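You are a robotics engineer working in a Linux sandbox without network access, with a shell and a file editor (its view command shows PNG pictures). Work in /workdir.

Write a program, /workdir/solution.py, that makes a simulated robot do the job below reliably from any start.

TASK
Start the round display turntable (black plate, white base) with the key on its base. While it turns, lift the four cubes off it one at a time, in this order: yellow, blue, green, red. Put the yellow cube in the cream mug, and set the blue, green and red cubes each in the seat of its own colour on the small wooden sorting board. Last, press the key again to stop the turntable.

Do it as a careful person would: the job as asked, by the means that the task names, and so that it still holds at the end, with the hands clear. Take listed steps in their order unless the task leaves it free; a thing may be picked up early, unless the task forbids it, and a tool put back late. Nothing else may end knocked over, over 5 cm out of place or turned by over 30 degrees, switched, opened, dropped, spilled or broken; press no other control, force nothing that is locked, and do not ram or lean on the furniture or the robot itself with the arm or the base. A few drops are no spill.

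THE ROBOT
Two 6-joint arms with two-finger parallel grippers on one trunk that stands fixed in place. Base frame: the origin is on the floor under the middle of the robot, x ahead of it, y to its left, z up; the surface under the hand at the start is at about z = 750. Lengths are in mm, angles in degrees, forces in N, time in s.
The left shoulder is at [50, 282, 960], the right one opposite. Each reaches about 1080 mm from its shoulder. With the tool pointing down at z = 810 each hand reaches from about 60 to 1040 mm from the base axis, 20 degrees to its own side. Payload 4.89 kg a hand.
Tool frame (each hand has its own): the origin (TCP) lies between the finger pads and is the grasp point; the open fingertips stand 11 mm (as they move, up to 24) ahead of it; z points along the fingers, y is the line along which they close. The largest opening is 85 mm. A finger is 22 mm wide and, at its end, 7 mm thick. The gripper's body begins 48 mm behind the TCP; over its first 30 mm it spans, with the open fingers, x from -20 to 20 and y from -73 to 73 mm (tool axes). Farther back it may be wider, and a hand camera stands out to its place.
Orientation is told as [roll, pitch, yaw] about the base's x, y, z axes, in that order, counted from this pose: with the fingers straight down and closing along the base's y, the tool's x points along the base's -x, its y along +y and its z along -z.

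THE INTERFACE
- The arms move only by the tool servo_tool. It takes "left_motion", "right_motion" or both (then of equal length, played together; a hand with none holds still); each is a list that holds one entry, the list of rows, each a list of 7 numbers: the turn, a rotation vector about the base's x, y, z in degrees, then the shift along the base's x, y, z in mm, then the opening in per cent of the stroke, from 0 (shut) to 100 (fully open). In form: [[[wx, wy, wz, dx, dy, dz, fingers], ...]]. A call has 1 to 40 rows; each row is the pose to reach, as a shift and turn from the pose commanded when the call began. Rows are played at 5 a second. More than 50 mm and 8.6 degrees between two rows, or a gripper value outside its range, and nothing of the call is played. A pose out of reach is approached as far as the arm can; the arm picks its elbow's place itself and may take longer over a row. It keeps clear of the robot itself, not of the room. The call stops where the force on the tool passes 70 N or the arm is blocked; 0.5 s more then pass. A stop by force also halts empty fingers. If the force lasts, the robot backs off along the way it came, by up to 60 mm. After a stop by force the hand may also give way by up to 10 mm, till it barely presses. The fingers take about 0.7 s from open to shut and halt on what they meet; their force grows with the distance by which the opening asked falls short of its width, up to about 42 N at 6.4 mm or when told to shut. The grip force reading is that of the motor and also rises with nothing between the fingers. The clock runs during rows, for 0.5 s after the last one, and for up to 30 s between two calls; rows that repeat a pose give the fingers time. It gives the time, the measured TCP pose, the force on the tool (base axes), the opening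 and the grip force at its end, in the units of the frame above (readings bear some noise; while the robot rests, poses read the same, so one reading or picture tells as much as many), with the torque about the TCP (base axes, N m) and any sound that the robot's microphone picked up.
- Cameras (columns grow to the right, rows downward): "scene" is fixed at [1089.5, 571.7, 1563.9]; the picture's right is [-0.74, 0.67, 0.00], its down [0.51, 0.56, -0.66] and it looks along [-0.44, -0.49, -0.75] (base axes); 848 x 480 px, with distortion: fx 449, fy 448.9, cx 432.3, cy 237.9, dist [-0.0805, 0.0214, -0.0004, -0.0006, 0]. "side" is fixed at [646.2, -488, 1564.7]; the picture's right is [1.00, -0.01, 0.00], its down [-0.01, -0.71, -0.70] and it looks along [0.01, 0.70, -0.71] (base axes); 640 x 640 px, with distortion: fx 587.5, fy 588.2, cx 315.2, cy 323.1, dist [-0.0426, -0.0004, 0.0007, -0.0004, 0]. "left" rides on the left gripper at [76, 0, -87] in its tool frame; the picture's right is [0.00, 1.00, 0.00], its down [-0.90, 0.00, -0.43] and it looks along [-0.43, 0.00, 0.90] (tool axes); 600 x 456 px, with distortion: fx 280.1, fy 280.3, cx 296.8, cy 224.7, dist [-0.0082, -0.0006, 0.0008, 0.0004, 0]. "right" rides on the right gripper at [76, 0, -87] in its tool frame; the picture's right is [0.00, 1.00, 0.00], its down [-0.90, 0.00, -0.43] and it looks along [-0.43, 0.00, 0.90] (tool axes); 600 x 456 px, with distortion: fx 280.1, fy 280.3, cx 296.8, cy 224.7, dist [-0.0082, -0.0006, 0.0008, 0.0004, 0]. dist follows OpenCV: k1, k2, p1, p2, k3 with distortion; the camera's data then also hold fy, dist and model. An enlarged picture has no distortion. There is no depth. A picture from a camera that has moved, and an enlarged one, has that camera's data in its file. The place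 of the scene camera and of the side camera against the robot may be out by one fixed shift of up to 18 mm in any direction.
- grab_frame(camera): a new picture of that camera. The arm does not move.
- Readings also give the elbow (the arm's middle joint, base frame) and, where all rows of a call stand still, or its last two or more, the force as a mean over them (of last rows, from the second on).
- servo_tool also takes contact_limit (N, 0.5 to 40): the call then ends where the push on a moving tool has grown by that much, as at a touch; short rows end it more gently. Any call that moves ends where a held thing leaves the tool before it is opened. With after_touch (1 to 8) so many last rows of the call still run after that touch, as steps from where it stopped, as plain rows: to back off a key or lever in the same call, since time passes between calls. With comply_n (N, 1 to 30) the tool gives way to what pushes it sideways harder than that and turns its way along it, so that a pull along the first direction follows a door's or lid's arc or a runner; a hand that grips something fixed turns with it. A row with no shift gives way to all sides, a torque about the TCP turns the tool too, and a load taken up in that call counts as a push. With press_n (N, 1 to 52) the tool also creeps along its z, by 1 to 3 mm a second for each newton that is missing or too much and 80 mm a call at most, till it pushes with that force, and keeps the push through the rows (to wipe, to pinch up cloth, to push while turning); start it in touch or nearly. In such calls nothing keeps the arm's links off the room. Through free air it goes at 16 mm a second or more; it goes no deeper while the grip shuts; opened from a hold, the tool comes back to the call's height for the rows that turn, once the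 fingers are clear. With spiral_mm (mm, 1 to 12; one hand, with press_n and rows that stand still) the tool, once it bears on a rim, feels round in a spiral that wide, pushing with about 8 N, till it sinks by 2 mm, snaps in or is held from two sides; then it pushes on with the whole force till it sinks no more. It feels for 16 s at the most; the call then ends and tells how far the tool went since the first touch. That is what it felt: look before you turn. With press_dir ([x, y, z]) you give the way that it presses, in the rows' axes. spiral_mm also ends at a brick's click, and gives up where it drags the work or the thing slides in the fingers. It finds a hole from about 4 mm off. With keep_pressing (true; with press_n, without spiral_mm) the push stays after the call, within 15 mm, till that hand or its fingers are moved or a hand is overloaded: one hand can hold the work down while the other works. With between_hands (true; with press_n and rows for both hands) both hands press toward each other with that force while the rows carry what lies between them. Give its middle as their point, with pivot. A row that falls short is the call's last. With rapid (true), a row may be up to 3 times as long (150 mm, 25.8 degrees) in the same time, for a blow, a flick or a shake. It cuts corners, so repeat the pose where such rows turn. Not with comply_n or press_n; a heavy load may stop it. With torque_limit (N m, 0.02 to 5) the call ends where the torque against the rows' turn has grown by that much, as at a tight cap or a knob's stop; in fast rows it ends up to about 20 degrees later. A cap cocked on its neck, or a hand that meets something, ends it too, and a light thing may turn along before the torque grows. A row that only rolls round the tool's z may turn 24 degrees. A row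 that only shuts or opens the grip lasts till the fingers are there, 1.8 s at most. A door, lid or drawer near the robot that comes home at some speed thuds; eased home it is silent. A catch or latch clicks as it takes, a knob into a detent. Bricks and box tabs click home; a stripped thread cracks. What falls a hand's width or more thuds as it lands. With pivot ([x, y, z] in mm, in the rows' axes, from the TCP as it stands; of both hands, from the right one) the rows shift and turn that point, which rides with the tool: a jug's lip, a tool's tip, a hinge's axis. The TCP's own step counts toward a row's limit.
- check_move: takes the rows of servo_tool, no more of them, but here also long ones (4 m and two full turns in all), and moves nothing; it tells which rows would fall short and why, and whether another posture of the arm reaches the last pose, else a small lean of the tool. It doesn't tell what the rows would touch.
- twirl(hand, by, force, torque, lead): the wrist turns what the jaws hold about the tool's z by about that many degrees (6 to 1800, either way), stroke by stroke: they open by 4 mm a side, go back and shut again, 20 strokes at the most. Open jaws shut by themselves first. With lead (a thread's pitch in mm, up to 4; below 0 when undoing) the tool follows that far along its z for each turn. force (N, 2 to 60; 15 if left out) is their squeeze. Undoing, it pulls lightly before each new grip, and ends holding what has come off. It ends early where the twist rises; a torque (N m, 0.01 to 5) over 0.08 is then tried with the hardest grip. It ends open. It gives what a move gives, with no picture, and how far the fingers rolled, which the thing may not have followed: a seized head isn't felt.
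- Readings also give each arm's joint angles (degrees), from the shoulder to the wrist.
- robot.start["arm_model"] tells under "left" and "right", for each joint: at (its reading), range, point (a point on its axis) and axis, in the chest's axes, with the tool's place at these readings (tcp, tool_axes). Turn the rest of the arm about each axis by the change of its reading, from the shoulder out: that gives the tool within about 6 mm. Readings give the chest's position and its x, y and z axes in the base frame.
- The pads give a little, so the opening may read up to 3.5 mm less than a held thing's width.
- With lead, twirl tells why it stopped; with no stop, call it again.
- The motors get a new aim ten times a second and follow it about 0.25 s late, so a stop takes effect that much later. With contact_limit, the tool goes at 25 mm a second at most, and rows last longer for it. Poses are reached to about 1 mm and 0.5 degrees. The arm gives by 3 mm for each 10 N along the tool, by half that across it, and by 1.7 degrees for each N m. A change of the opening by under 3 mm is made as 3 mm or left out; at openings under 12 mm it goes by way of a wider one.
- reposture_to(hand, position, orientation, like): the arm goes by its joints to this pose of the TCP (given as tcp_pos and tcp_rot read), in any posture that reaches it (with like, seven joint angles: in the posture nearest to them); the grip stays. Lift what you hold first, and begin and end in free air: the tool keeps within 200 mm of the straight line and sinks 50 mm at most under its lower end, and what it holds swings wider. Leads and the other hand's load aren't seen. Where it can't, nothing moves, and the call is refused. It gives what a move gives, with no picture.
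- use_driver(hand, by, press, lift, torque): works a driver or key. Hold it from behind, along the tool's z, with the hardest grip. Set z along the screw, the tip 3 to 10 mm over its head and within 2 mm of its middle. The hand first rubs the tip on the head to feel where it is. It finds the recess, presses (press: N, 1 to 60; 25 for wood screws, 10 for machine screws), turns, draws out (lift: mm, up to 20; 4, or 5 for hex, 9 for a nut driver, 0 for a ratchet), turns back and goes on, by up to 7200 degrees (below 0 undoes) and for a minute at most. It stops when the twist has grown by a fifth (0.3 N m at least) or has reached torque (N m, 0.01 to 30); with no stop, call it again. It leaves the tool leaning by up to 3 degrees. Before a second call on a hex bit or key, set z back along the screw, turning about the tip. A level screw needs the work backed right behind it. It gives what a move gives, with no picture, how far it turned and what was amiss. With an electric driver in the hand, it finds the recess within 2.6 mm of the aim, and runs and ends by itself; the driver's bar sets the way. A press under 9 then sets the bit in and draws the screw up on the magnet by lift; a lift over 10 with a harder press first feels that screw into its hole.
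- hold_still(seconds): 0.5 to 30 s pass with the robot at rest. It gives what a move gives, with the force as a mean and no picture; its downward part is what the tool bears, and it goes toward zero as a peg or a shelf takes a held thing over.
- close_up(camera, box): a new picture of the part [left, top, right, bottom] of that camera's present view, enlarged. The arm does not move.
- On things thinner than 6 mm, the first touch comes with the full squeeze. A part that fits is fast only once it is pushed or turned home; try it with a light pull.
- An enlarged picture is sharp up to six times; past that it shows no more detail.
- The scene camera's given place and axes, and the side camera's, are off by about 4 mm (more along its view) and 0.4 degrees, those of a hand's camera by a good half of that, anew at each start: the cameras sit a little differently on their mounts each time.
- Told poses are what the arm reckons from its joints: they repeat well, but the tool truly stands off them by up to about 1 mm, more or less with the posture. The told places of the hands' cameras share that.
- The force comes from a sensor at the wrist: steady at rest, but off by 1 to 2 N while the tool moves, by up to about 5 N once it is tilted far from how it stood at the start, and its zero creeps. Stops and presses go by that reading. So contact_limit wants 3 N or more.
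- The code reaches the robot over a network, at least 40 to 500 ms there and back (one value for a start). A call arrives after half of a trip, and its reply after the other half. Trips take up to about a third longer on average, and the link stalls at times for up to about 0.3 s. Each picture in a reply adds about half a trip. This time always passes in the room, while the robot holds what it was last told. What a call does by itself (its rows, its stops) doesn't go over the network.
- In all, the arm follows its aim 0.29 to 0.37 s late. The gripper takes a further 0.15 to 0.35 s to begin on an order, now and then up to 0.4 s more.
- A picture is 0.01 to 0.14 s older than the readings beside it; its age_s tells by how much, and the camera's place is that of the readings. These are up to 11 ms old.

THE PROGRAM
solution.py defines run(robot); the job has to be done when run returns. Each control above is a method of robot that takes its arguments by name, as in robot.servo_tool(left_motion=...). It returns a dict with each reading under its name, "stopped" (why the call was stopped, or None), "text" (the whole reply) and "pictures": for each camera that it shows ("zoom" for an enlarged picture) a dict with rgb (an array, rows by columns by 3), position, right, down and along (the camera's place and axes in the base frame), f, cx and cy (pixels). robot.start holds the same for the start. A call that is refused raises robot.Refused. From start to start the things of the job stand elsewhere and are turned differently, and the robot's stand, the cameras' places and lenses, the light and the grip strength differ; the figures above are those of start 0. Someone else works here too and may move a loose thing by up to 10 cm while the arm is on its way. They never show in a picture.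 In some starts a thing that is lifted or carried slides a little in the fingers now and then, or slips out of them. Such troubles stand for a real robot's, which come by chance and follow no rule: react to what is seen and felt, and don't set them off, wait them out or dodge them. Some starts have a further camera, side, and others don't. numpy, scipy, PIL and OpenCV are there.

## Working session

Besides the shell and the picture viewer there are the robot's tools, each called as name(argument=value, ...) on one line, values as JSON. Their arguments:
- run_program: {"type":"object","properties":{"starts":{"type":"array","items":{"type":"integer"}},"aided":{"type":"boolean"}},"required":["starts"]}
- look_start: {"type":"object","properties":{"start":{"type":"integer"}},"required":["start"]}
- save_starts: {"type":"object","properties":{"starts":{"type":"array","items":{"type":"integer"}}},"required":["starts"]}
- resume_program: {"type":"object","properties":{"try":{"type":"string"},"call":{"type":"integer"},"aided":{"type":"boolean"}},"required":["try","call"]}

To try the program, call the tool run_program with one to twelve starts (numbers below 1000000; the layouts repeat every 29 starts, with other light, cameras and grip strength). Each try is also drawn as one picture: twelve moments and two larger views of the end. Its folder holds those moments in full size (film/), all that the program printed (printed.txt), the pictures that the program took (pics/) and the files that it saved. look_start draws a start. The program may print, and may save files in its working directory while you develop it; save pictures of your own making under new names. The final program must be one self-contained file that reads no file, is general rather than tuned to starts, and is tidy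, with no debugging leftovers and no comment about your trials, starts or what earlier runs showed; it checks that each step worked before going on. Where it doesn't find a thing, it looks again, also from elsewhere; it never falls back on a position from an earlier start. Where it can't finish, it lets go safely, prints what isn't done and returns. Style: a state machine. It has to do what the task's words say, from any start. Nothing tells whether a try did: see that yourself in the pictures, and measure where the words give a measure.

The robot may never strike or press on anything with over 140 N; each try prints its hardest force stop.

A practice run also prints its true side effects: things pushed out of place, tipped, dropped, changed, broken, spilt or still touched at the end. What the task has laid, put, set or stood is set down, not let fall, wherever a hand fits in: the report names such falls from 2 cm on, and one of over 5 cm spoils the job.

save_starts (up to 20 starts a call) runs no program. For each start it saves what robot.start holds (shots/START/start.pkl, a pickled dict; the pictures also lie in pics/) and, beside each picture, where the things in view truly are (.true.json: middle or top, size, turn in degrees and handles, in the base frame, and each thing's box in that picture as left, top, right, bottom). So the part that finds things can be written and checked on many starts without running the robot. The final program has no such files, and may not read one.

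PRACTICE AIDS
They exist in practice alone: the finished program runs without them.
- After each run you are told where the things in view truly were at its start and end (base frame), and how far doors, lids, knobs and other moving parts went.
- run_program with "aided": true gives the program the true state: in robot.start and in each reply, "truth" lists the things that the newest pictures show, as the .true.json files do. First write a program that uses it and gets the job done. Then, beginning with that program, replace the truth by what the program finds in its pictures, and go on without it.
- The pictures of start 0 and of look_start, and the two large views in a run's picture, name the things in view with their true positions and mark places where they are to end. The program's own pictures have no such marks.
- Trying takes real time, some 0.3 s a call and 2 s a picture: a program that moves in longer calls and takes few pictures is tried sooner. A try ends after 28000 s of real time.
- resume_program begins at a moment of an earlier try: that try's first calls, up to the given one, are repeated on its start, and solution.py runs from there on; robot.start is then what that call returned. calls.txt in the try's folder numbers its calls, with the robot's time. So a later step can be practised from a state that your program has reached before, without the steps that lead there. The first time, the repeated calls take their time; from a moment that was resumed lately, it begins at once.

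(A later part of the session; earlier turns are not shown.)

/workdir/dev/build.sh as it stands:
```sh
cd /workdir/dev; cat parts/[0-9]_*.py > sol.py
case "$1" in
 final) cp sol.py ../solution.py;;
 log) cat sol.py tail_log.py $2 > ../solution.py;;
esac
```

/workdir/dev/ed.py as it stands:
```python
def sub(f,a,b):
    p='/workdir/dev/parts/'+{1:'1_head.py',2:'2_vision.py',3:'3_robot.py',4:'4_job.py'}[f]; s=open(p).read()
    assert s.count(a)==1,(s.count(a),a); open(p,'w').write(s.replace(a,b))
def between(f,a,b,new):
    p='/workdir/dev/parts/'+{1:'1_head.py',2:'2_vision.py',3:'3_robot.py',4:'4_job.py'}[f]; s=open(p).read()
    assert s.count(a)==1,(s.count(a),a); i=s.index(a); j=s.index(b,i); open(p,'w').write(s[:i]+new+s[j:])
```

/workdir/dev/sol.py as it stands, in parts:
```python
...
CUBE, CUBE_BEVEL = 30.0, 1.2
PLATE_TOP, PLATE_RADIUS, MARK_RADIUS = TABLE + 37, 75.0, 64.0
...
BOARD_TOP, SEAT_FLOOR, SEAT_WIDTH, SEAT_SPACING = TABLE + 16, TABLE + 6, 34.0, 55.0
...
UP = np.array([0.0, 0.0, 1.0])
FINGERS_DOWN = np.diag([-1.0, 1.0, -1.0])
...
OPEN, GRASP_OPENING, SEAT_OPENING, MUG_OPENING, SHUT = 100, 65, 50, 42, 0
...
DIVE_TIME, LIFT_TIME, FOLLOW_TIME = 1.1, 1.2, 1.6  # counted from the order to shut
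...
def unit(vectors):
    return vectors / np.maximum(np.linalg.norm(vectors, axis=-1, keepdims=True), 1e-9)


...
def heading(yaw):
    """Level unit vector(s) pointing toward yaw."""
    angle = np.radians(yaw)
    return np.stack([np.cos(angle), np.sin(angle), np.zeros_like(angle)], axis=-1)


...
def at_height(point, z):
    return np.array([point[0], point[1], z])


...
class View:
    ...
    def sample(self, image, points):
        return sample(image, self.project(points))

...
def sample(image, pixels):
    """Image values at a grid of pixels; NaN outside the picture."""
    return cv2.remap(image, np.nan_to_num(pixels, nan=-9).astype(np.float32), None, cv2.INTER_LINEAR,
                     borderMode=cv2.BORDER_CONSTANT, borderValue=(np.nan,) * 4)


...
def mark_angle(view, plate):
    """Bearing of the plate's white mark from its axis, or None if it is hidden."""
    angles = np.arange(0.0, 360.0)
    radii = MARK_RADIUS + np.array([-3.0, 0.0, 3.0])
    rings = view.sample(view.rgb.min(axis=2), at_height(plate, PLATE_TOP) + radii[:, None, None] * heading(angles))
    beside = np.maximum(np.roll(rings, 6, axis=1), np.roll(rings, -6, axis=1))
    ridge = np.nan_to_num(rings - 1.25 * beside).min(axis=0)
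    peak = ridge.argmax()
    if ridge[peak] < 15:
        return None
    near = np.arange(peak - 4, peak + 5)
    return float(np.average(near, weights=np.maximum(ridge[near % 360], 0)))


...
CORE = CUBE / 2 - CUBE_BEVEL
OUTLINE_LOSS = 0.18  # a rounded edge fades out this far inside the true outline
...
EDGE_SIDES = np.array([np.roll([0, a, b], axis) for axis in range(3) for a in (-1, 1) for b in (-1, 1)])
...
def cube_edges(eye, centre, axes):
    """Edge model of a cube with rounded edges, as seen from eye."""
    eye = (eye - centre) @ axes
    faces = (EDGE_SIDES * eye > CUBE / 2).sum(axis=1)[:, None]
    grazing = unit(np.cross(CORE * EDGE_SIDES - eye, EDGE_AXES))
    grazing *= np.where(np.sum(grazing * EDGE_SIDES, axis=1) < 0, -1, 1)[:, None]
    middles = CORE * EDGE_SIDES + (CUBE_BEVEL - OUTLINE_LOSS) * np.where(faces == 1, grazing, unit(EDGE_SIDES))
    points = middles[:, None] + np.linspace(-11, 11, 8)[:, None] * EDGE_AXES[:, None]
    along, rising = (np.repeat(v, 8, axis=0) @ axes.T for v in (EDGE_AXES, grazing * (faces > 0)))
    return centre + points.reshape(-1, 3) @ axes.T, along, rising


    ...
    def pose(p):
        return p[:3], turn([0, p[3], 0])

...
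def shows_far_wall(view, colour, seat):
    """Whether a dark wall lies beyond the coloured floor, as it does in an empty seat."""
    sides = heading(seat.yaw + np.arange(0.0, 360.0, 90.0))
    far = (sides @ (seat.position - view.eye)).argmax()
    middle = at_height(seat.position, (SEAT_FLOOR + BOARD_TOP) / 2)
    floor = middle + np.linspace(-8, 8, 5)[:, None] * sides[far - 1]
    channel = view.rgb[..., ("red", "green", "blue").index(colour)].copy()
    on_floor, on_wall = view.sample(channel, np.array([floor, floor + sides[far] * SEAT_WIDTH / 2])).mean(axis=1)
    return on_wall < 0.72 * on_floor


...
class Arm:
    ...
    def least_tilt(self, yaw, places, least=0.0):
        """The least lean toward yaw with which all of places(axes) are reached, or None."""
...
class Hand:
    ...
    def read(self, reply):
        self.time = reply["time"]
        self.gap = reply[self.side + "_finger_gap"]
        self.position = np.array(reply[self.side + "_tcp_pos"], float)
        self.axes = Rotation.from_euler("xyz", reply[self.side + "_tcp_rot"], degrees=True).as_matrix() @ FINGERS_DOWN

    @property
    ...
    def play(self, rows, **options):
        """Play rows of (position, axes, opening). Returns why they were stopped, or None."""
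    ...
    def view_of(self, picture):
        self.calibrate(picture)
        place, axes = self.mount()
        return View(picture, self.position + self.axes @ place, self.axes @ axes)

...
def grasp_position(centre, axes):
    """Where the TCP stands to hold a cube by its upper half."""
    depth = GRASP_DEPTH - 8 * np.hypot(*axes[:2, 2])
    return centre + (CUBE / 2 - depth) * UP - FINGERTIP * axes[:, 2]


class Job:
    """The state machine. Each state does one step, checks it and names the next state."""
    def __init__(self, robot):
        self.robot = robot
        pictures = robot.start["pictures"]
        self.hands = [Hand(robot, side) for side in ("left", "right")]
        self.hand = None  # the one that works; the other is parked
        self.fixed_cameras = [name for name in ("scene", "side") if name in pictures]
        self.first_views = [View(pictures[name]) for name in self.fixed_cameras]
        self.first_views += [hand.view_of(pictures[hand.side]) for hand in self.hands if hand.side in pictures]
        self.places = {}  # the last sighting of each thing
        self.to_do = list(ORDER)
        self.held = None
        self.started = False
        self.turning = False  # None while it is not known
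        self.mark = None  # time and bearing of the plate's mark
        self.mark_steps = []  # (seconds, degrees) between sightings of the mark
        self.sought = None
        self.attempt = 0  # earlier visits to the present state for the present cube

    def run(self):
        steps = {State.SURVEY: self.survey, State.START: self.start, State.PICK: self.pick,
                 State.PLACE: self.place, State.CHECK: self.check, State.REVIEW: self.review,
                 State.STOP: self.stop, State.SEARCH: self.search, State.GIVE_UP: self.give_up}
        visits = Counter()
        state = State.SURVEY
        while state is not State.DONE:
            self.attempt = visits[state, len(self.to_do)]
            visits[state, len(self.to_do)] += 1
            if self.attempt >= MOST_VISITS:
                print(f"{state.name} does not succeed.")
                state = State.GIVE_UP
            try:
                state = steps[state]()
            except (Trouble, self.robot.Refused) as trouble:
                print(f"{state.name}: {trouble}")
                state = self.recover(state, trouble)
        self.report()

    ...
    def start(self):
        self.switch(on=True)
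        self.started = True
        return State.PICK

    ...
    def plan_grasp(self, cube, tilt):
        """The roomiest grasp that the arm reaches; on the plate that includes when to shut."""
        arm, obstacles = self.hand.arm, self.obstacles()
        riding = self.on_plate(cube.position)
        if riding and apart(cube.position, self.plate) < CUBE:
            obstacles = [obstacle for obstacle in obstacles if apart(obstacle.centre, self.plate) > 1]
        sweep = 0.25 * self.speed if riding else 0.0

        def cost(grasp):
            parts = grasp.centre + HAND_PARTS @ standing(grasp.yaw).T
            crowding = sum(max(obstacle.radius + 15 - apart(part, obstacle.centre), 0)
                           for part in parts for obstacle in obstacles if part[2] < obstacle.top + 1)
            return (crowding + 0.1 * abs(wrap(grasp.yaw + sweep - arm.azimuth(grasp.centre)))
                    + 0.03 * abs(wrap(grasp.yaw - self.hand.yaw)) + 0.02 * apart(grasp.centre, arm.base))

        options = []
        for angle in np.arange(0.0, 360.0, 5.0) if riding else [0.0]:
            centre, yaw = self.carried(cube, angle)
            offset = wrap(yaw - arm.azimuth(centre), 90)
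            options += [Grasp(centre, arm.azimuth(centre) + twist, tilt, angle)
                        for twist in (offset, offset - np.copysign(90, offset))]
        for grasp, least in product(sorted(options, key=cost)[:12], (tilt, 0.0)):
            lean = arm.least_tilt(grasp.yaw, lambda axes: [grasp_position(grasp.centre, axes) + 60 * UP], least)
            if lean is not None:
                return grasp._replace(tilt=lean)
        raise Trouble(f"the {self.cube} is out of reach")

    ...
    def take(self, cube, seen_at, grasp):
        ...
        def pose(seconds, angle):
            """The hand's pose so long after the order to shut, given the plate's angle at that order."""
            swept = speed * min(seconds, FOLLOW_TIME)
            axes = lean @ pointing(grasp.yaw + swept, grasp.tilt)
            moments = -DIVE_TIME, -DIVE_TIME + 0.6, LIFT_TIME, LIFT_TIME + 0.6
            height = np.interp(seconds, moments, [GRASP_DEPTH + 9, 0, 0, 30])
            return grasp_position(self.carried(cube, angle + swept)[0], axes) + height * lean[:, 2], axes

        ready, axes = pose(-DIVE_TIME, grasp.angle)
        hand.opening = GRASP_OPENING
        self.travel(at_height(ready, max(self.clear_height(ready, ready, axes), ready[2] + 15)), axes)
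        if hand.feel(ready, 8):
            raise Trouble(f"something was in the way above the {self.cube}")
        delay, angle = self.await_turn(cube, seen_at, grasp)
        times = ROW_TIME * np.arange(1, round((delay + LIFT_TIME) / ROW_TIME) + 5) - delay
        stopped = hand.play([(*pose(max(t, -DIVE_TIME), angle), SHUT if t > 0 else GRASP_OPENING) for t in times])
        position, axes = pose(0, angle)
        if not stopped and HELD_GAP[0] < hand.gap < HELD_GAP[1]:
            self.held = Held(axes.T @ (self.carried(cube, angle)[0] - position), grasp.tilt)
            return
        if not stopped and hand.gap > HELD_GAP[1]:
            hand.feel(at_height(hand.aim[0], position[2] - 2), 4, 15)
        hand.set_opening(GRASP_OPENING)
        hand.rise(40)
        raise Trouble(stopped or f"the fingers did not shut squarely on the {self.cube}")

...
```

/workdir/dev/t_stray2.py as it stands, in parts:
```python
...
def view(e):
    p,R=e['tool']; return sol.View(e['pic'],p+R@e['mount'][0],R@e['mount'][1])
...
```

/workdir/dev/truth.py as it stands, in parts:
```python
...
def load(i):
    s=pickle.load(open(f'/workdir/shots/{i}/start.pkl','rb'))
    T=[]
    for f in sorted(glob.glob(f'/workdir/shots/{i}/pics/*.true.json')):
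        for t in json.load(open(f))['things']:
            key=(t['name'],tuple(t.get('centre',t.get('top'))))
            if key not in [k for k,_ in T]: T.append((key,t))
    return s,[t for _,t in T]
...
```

```bash
cd /workdir/dev; python - <<'E'
from ed import *
sub(2,'''    radii = MARK_RADIUS + np.array([-3.0, 0.0, 3.0])
    rings = view.sample(view.rgb.min(axis=2), at_height(plate, PLATE_TOP) + radii[:, None, None] * heading(angles))
''','''    radii = MARK_RADIUS + np.array([-3.0, 0.0, 3.0])
    points = at_height(plate, PLATE_TOP) + radii[:, None, None] * heading(angles)
    rings = view.sample(view.rgb.min(axis=2), points)
''')
sub(2,'''    middles = CORE * EDGE_SIDES + (CUBE_BEVEL - OUTLINE_LOSS) * np.where(faces == 1, grazing, unit(EDGE_SIDES))
''','''    outward = np.where(faces == 1, grazing, unit(EDGE_SIDES))
    middles = CORE * EDGE_SIDES + (CUBE_BEVEL - OUTLINE_LOSS) * outward
''')
sub(2,'''    on_floor, on_wall = view.sample(channel, np.array([floor, floor + sides[far] * SEAT_WIDTH / 2])).mean(axis=1)
''','''    wall = floor + sides[far] * SEAT_WIDTH / 2
    on_floor, on_wall = view.sample(channel, np.array([floor, wall])).mean(axis=1)
''')
sub(3,'''        self.axes = Rotation.from_euler("xyz", reply[self.side + "_tcp_rot"], degrees=True).as_matrix() @ FINGERS_DOWN
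''','''        rotation = Rotation.from_euler("xyz", reply[self.side + "_tcp_rot"], degrees=True)
        self.axes = rotation.as_matrix() @ FINGERS_DOWN
''')
sub(4,'''        self.first_views += [hand.view_of(pictures[hand.side]) for hand in self.hands if hand.side in pictures]
''','''        self.first_views += [hand.view_of(pictures[hand.side])
                             for hand in self.hands if hand.side in pictures]
''')
sub(4,'''            lean = arm.least_tilt(grasp.yaw, lambda axes: [grasp_position(grasp.centre, axes) + 60 * UP], least)
''','''            above = grasp.centre + 60 * UP
            lean = arm.least_tilt(grasp.yaw, lambda axes: [grasp_position(above, axes)], least)
''')
sub(4,'''        stopped = hand.play([(*pose(max(t, -DIVE_TIME), angle), SHUT if t > 0 else GRASP_OPENING) for t in times])
''','''        stopped = hand.play([(*pose(max(t, -DIVE_TIME), angle), SHUT if t > 0 else GRASP_OPENING)
                             for t in times])
''')
E
sh build.sh; awk 'length>110{print FILENAME": "FNR": "length}' parts/*.py
python - <<'E'
import ast,re,collections
s=open('/workdir/dev/sol.py').read(); t=ast.parse(s)
loads=collections.Counter(); stores=set()
for n in ast.walk(t):
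    if isinstance(n,ast.Name):
        if isinstance(n.ctx,ast.Load): loads[n.id]+=1
        else: stores.add(n.id)
    elif isinstance(n,ast.Attribute):
        if isinstance(n.ctx,ast.Load): loads[n.attr]+=1
        else: stores.add(n.attr)
    elif isinstance(n,(ast.FunctionDef,ast.ClassDef)): stores.add(n.name)
    elif isinstance(n,ast.alias): stores.add(n.asname or n.name)
    elif isinstance(n,ast.arg): stores.add(n.arg)
print('unused',sorted(x for x in stores if not loads[x]))
# per-function unused locals
for f in ast.walk(t):
    if isinstance(f,ast.FunctionDef):
        st={n.id for n in ast.walk(f) if isinstance(n,ast.Name) and isinstance(n.ctx,ast.Store)}|{a.arg for a in f.args.args}
        ld={n.id for n in ast.walk(f) if isinstance(n,ast.Name) and isinstance(n.ctx,ast.Load)}
        if st-ld-{'_'}: print(f.name,st-ld)
E
grep -n -B3 '^# -----' sol.py | head -60
```

```text
unused ['_']
park {'self'}
60-    """A step did not work; the message says what was seen or felt."""
61-
62-
63:# ---------------------------------------------------------------------------- geometry
--
112-    return np.stack(np.meshgrid(*map(np.arange, low[:2], high[:2], (step, step)), z), -1)[:, :, 0]
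113-
114-
115:# ---------------------------------------------------------------------------- pictures
--
254-    return sorted((s for s in sightings if s.score >= least), key=lambda s: -s.score)
255-
256-
257:# ---------------------------------------------------------------------------- round things
--
352-    return float(np.average(near, weights=np.maximum(ridge[near % 360], 0)))
353-
354-
355:# ---------------------------------------------------------------------------- cubes and seats
--
573-    return best_first(found, 0.6)
574-
575-
576:# ---------------------------------------------------------------------------- the hand's camera
--
602-    return CAMERA_PLACE + fitted[:3], turn(fitted[3:]) @ CAMERA_AXES, share
603-
604-
605:# ---------------------------------------------------------------------------- arms and hands
--
768-        return self.time + np.median(self.trips) + ARM_LAG
769-
770-
771:# ---------------------------------------------------------------------------- the job
```

```bash
cd /workdir/dev; cat > fault_blind.py <<'E'

_detect = Job.detect
def _blind(self, name, view):
    which = ['mug', 'blue seat', 'green cube', 'turntable'][int(self.robot.start['pictures']['scene']['f'] * 10) % 3]
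    if not hasattr(self, '_said'): self._said = print('BLIND', which) or 1
    if name == which and self.started: return []
    return _detect(self, name, view)
Job.detect = _blind
E
sh build.sh log fault_blind.py; python - <<'E'
import pickle,glob
for i in range(1,12):
    s=pickle.load(open(f'/workdir/shots/{i}/start.pkl','rb')); print(i,int(s['pictures']['scene']['f']*10)%3,'side' in s['pictures'])
E
```

```text
1 1 True
2 0 True
3 0 True
4 0 True
5 1 True
6 0 True
7 0 True
8 1 True
9 2 True
10 2 True
11 2 True
```

run_program(starts=[2,5,9], aided=true)

```text
start 2: the program crashed; ended at 104 s after 46 calls; force stops 0; side effects: spare yellow cube is still touched; picture: runs/018_start2/film.png
truly, at the start (base frame, mm): turntable key middle [622.0, 156.0, 772.0], slid to -0.0 (shut 0.0, open 2.0); cube middle [690.0, 88.0, 892.0], turned -135.0 degrees; cocoa mug top [959.0, 78.0, 757.0], turned -125.0 degrees; cube middle [690.0, 88.0, 862.0], turned -135.0 degrees; blue seat of the sorting board top [467.0, -93.0, 756.0], turned -135.0 degrees; cube middle [690.0, 88.0, 832.0], turned -135.0 degrees; green seat of the sorting board top [506.0, -54.0, 756.0], turned -135.0 degrees; cube middle [690.0, 88.0, 802.0], turned -135.0 degrees; red seat of the sorting board top [545.0, -15.0, 756.0], turned -135.0 degrees; sorting board middle [506.0, -54.0, 758.0], turned -135.0 degrees; turntable plate middle [690.0, 88.0, 784.0], turned to 0.0 degrees (shut 0.0, open 360.0); display turntable middle [679.0, 99.0, 765.0], turned -135.0 degrees
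truly, at the end (base frame, mm): turntable key middle [622.0, 156.0, 772.0], slid to -0.0 (shut 0.0, open 2.0); cube middle [690.0, 88.0, 913.0], turned -118.0 degrees; cocoa mug top [959.0, 78.0, 757.0], turned -125.0 degrees; cube middle [690.0, 88.0, 862.0], turned 103.0 degrees; blue seat of the sorting board top [467.0, -93.0, 756.0], turned -135.0 degrees; cube middle [690.0, 88.0, 832.0], turned 103.0 degrees; green seat of the sorting board top [506.0, -54.0, 756.0], turned -135.0 degrees; cube middle [690.0, 88.0, 802.0], turned 103.0 degrees; red seat of the sorting board top [545.0, -15.0, 756.0], turned -135.0 degrees; turntable plate middle [690.0, 88.0, 784.0], turned to 1677.8 degrees (shut 0.0, open 360.0); display turntable middle [679.0, 99.0, 765.0], turned -135.0 degrees; sorting board middle [506.0, -54.0, 758.0], turned -135.0 degrees; mug middle [948.0, 63.0, 797.0], turned -125.0 degrees
truly, parts that move: turntable key slides from 0 (shut) to 2 (open) mm: -0 at the start, -0 to -0 on the way, -0 at the end; turntable plate turns from 0 (shut) to 360 (open) degrees: 0 at the start, 0 to 1677.8 on the way, 1677.8 at the end; read key slides from 0 (shut) to 2 (open) mm: -0 at the start, -0 to -0 on the way, -0 at the end
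BLIND mug
PLACE: the mug is not seen where it was expected
The mug is nowhere to be seen.
Traceback (most recent call last):
  File "solution.py", line 1428, in run
    try: spy.job.run()
         ~~~~~~~~~~~^^
  File "solution.py", line 847, in run
    state = steps[state]()
  File "solution.py", line 1389, in give_up
    step()
    ~~~~^^
  File "solution.py", line 1379, in set_down
    self.hand.feel(at_height(self.hand.aim[0], TABLE + FINGERTIP), 4, np.inf)
    ~~~~~~~~~~~~~~^^^^^^^^^^^^^^^^^^^^^^^^^^^^^^^^^^^^^^^^^^^^^^^^^^^^^^^^^^^
  File "solution.py", line 725, in feel
    to_go = np.r_[np.arange(length, creep, -5.0), np.arange(min(creep, length), 0, -2.2), 0][1:]
                  ~~~~~~~~~^^^^^^^^^^^^^^^^^^^^^
ValueError: Maximum allowed size exceeded

start 5: the program crashed; ended at 128 s after 63 calls; force stops 0; side effects: spare blue cube is still touched; picture: runs/018_start5/film.png
truly, at the start (base frame, mm): turntable key middle [805.0, 163.0, 772.0], slid to -0.0 (shut 0.0, open 2.0); cube middle [873.0, 95.0, 892.0], turned -135.0 degrees; cocoa mug top [1083.0, 202.0, 757.0], turned 102.0 degrees; cube middle [873.0, 95.0, 862.0], turned -135.0 degrees; blue seat of the sorting board top [650.0, -85.0, 756.0], turned -135.0 degrees; cube middle [873.0, 95.0, 832.0], turned -135.0 degrees; green seat of the sorting board top [689.0, -47.0, 756.0], turned -135.0 degrees; cube middle [873.0, 95.0, 802.0], turned -135.0 degrees; red seat of the sorting board top [728.0, -8.0, 756.0], turned -135.0 degrees; sorting board middle [689.0, -47.0, 758.0], turned -135.0 degrees
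truly, at the end (base frame, mm): turntable key middle [805.0, 163.0, 772.0], slid to -0.0 (shut 0.0, open 2.0); cube middle [1087.0, 198.0, 772.0], turned 174.0 degrees; cocoa mug top [1083.0, 202.0, 757.0], turned 102.0 degrees; cube middle [872.0, 95.0, 883.0], turned -22.0 degrees; blue seat of the sorting board top [650.0, -85.0, 756.0], turned -135.0 degrees; cube middle [873.0, 95.0, 832.0], turned 14.0 degrees; green seat of the sorting board top [689.0, -47.0, 756.0], turned -135.0 degrees; cube middle [873.0, 95.0, 802.0], turned 14.0 degrees; red seat of the sorting board top [728.0, -8.0, 756.0], turned -135.0 degrees; turntable plate middle [873.0, 95.0, 784.0], turned to 2310.2 degrees (shut 0.0, open 360.0); display turntable middle [861.0, 106.0, 765.0], turned -135.0 degrees; mug middle [1080.0, 220.0, 797.0], turned 102.0 degrees; sorting board middle [689.0, -47.0, 758.0], turned -135.0 degrees; read key middle [1240.0, 310.0, 776.0], slid to -0.0 (shut 0.0, open 2.0)
truly, parts that move: turntable key slides from 0 (shut) to 2 (open) mm: -0 at the start, -0 to -0 on the way, -0 at the end; turntable plate turns from 0 (shut) to 360 (open) degrees: -0 at the start, -0 to 2310.2 on the way, 2310.2 at the end; read key slides from 0 (shut) to 2 (open) mm: -0 at the start, -0 to -0 on the way, -0 at the end
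BLIND blue seat
The yellow cube is in the mug.
PLACE: the blue seat is not seen where it was expected
The blue seat is nowhere to be seen.
Traceback (most recent call last):
  File "solution.py", line 1428, in run
    try: spy.job.run()
         ~~~~~~~~~~~^^
  File "solution.py", line 847, in run
    state = steps[state]()
  File "solution.py", line 1389, in give_up
    step()
    ~~~~^^
  File "solution.py", line 1379, in set_down
    self.hand.feel(at_height(self.hand.aim[0], TABLE + FINGERTIP), 4, np.inf)
    ~~~~~~~~~~~~~~^^^^^^^^^^^^^^^^^^^^^^^^^^^^^^^^^^^^^^^^^^^^^^^^^^^^^^^^^^^
  File "solution.py", line 725, in feel
    to_go = np.r_[np.arange(length, creep, -5.0), np.arange(min(creep, length), 0, -2.2), 0][1:]
                  ~~~~~~~~~^^^^^^^^^^^^^^^^^^^^^
ValueError: Maximum allowed size exceeded

start 9: the program ran to its end; ended at 224 s after 102 calls; force stops 0; side effects: none; picture: runs/018_start9/film.png
truly, at the start (base frame, mm): turntable key middle [743.0, 31.0, 772.0], slid to -0.0 (shut 0.0, open 2.0); cube middle [811.0, -37.0, 892.0], turned -135.0 degrees; cube middle [811.0, -37.0, 862.0], turned -135.0 degrees; blue seat of the sorting board top [588.0, -218.0, 756.0], turned -135.0 degrees; cube middle [811.0, -37.0, 832.0], turned -135.0 degrees; green seat of the sorting board top [627.0, -179.0, 756.0], turned -135.0 degrees; cube middle [811.0, -37.0, 802.0], turned -135.0 degrees; red seat of the sorting board top [666.0, -140.0, 756.0], turned -135.0 degrees; sorting board middle [627.0, -179.0, 758.0], turned -135.0 degrees
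truly, at the end (base frame, mm): turntable key middle [743.0, 31.0, 772.0], slid to -0.0 (shut 0.0, open 2.0); cube middle [993.0, 21.0, 772.0], turned -78.0 degrees; cocoa mug top [991.0, 14.0, 757.0], turned -1.0 degrees; cube middle [589.0, -218.0, 771.0], turned -135.0 degrees; blue seat of the sorting board top [588.0, -218.0, 756.0], turned -135.0 degrees; cube middle [811.0, -37.0, 832.0], turned 76.0 degrees; green seat of the sorting board top [627.0, -179.0, 756.0], turned -135.0 degrees; cube middle [811.0, -37.0, 802.0], turned 76.0 degrees; red seat of the sorting board top [666.0, -140.0, 756.0], turned -135.0 degrees; turntable plate middle [811.0, -37.0, 784.0], turned to 4171.9 degrees (shut 0.0, open 360.0); display turntable middle [800.0, -26.0, 765.0], turned -135.0 degrees; mug middle [1009.0, 14.0, 797.0], turned -1.0 degrees; sorting board middle [627.0, -179.0, 758.0], turned -135.0 degrees; barrel plug middle [836.0, -366.0, 755.0], turned 63.0 degrees; ferrite bead middle [891.0, -388.0, 756.0], turned 65.0 degrees
truly, parts that move: turntable key slides from 0 (shut) to 2 (open) mm: -0 at the start, -0 to -0 on the way, -0 at the end; turntable plate turns from 0 (shut) to 360 (open) degrees: 0 at the start, 0 to 4171.9 on the way, 4171.9 at the end; read key slides from 0 (shut) to 2 (open) mm: -0 at the start, -0 to -0 on the way, -0 at the end
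BLIND green cube
The yellow cube is in the mug.
The blue cube is in the blue seat.
PICK: the green cube is not seen where it was expected
The green cube is nowhere to be seen.
Not done: placing the green cube, placing the red cube.
```

```bash
cd /workdir/dev; python - <<'E'
from ed import *
sub(3,'''        to_go = np.r_[np.arange(length, creep, -5.0), np.arange(min(creep, length), 0, -2.2), 0][1:]
''','''        creep = min(creep, length)
        to_go = np.r_[np.arange(length, creep, -5.0), np.arange(creep, 0, -2.2), 0][1:]
''')
sub(4,'''        self.robot = robot
        pictures''','''        self.robot = robot
        self.failures = Trouble, robot.Refused, ValueError, cv2.error  # the last two from fits to odd pictures
        pictures''')
sub(4,'''            except (Trouble, self.robot.Refused) as trouble:
                print(f"{state.name}''','''            except self.failures as trouble:
                print(f"{state.name}''')
sub(4,'''            except (Trouble, self.robot.Refused) as trouble:
                print(f"GIVE''','''            except self.failures as trouble:
                print(f"GIVE''')
E
sh build.sh log fault_blind.py; awk 'length>110{print FILENAME": "FNR": "length}' parts/*.py
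```

```text
parts/4_job.py: 47: 111
```

run_program(starts=[2,5], aided=true)

```text
start 2: the program ran to its end; ended at 160 s after 66 calls; force stops 0; side effects: none; picture: runs/019_start2/film.png
truly, at the start (base frame, mm): turntable key middle [622.0, 156.0, 772.0], slid to -0.0 (shut 0.0, open 2.0); cube middle [690.0, 88.0, 892.0], turned -135.0 degrees; cocoa mug top [959.0, 78.0, 757.0], turned -125.0 degrees; cube middle [690.0, 88.0, 862.0], turned -135.0 degrees; blue seat of the sorting board top [467.0, -93.0, 756.0], turned -135.0 degrees; cube middle [690.0, 88.0, 832.0], turned -135.0 degrees; green seat of the sorting board top [506.0, -54.0, 756.0], turned -135.0 degrees; cube middle [690.0, 88.0, 802.0], turned -135.0 degrees; red seat of the sorting board top [545.0, -15.0, 756.0], turned -135.0 degrees; sorting board middle [506.0, -54.0, 758.0], turned -135.0 degrees; turntable plate middle [690.0, 88.0, 784.0], turned to 0.0 degrees (shut 0.0, open 360.0); display turntable middle [679.0, 99.0, 765.0], turned -135.0 degrees
truly, at the end (base frame, mm): turntable key middle [622.0, 156.0, 772.0], slid to -0.0 (shut 0.0, open 2.0); cube middle [690.0, 87.0, 892.0], turned -178.0 degrees; cube middle [690.0, 88.0, 862.0], turned 128.0 degrees; blue seat of the sorting board top [467.0, -93.0, 756.0], turned -135.0 degrees; cube middle [690.0, 88.0, 832.0], turned 129.0 degrees; green seat of the sorting board top [506.0, -54.0, 756.0], turned -135.0 degrees; cube middle [690.0, 88.0, 802.0], turned 130.0 degrees; red seat of the sorting board top [545.0, -15.0, 756.0], turned -135.0 degrees
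truly, parts that move: turntable key slides from 0 (shut) to 2 (open) mm: -0 at the start, -0 to -0 on the way, -0 at the end; turntable plate turns from 0 (shut) to 360 (open) degrees: 0 at the start, 0 to 2432.9 on the way, 2432.9 at the end; read key slides from 0 (shut) to 2 (open) mm: -0 at the start, -0 to -0 on the way, -0 at the end
BLIND mug
PLACE: the mug is not seen where it was expected
The mug is nowhere to be seen.
Not done: placing the yellow cube, placing the blue cube, placing the green cube, placing the red cube.

start 5: the program ran to its end; ended at 168 s after 83 calls; force stops 0; side effects: none; picture: runs/019_start5/film.png
truly, at the start (base frame, mm): turntable key middle [805.0, 163.0, 772.0], slid to -0.0 (shut 0.0, open 2.0); cube middle [873.0, 95.0, 892.0], turned -135.0 degrees; cocoa mug top [1083.0, 202.0, 757.0], turned 102.0 degrees; cube middle [873.0, 95.0, 862.0], turned -135.0 degrees; blue seat of the sorting board top [650.0, -85.0, 756.0], turned -135.0 degrees; cube middle [873.0, 95.0, 832.0], turned -135.0 degrees; green seat of the sorting board top [689.0, -47.0, 756.0], turned -135.0 degrees; cube middle [873.0, 95.0, 802.0], turned -135.0 degrees; red seat of the sorting board top [728.0, -8.0, 756.0], turned -135.0 degrees; sorting board middle [689.0, -47.0, 758.0], turned -135.0 degrees
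truly, at the end (base frame, mm): turntable key middle [805.0, 163.0, 772.0], slid to -0.0 (shut 0.0, open 2.0); cube middle [1085.0, 196.0, 772.0], turned 176.0 degrees; cocoa mug top [1083.0, 202.0, 757.0], turned 102.0 degrees; cube middle [872.0, 96.0, 862.0], turned 103.0 degrees; blue seat of the sorting board top [650.0, -85.0, 756.0], turned -135.0 degrees; cube middle [871.0, 91.0, 832.0], turned -158.0 degrees; green seat of the sorting board top [689.0, -47.0, 756.0], turned -135.0 degrees; cube middle [871.0, 91.0, 802.0], turned -154.0 degrees; red seat of the sorting board top [728.0, -8.0, 756.0], turned -135.0 degrees; turntable plate middle [873.0, 95.0, 784.0], turned to 2873.3 degrees (shut 0.0, open 360.0); display turntable middle [861.0, 106.0, 765.0], turned -135.0 degrees; mug middle [1080.0, 220.0, 797.0], turned 102.0 degrees; sorting board middle [689.0, -47.0, 758.0], turned -135.0 degrees
truly, parts that move: turntable key slides from 0 (shut) to 2 (open) mm: -0 at the start, -0 to -0 on the way, -0 at the end; turntable plate turns from 0 (shut) to 360 (open) degrees: -0 at the start, -0 to 2873.3 on the way, 2873.3 at the end; read key slides from 0 (shut) to 2 (open) mm: -0 at the start, -0 to -0 on the way, -0 at the end
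BLIND blue seat
The yellow cube is in the mug.
PLACE: the blue seat is not seen where it was expected
The blue seat is nowhere to be seen.
Not done: placing the blue cube, placing the green cube, placing the red cube.
```

```bash
cd /workdir/dev; python - <<'E'
from ed import *
sub(4,'''        self.failures = Trouble, robot.Refused, ValueError, cv2.error  # the last two from fits to odd pictures
''','''        self.failures = Trouble, robot.Refused, ValueError, cv2.error  # a fit may fail on an odd picture
''')
E
sh build.sh log; python -c "
import random; r=random.Random(5); s=r.sample(range(100,1000000),12); print(s,[x%29 for x in s])"
```

```text
[653259, 267953, 777920, 376051, 833920, 724085, 988330, 882488, 775939, 683804, 967227, 555887] [5, 22, 24, 8, 25, 13, 10, 18, 15, 13, 19, 15]
```

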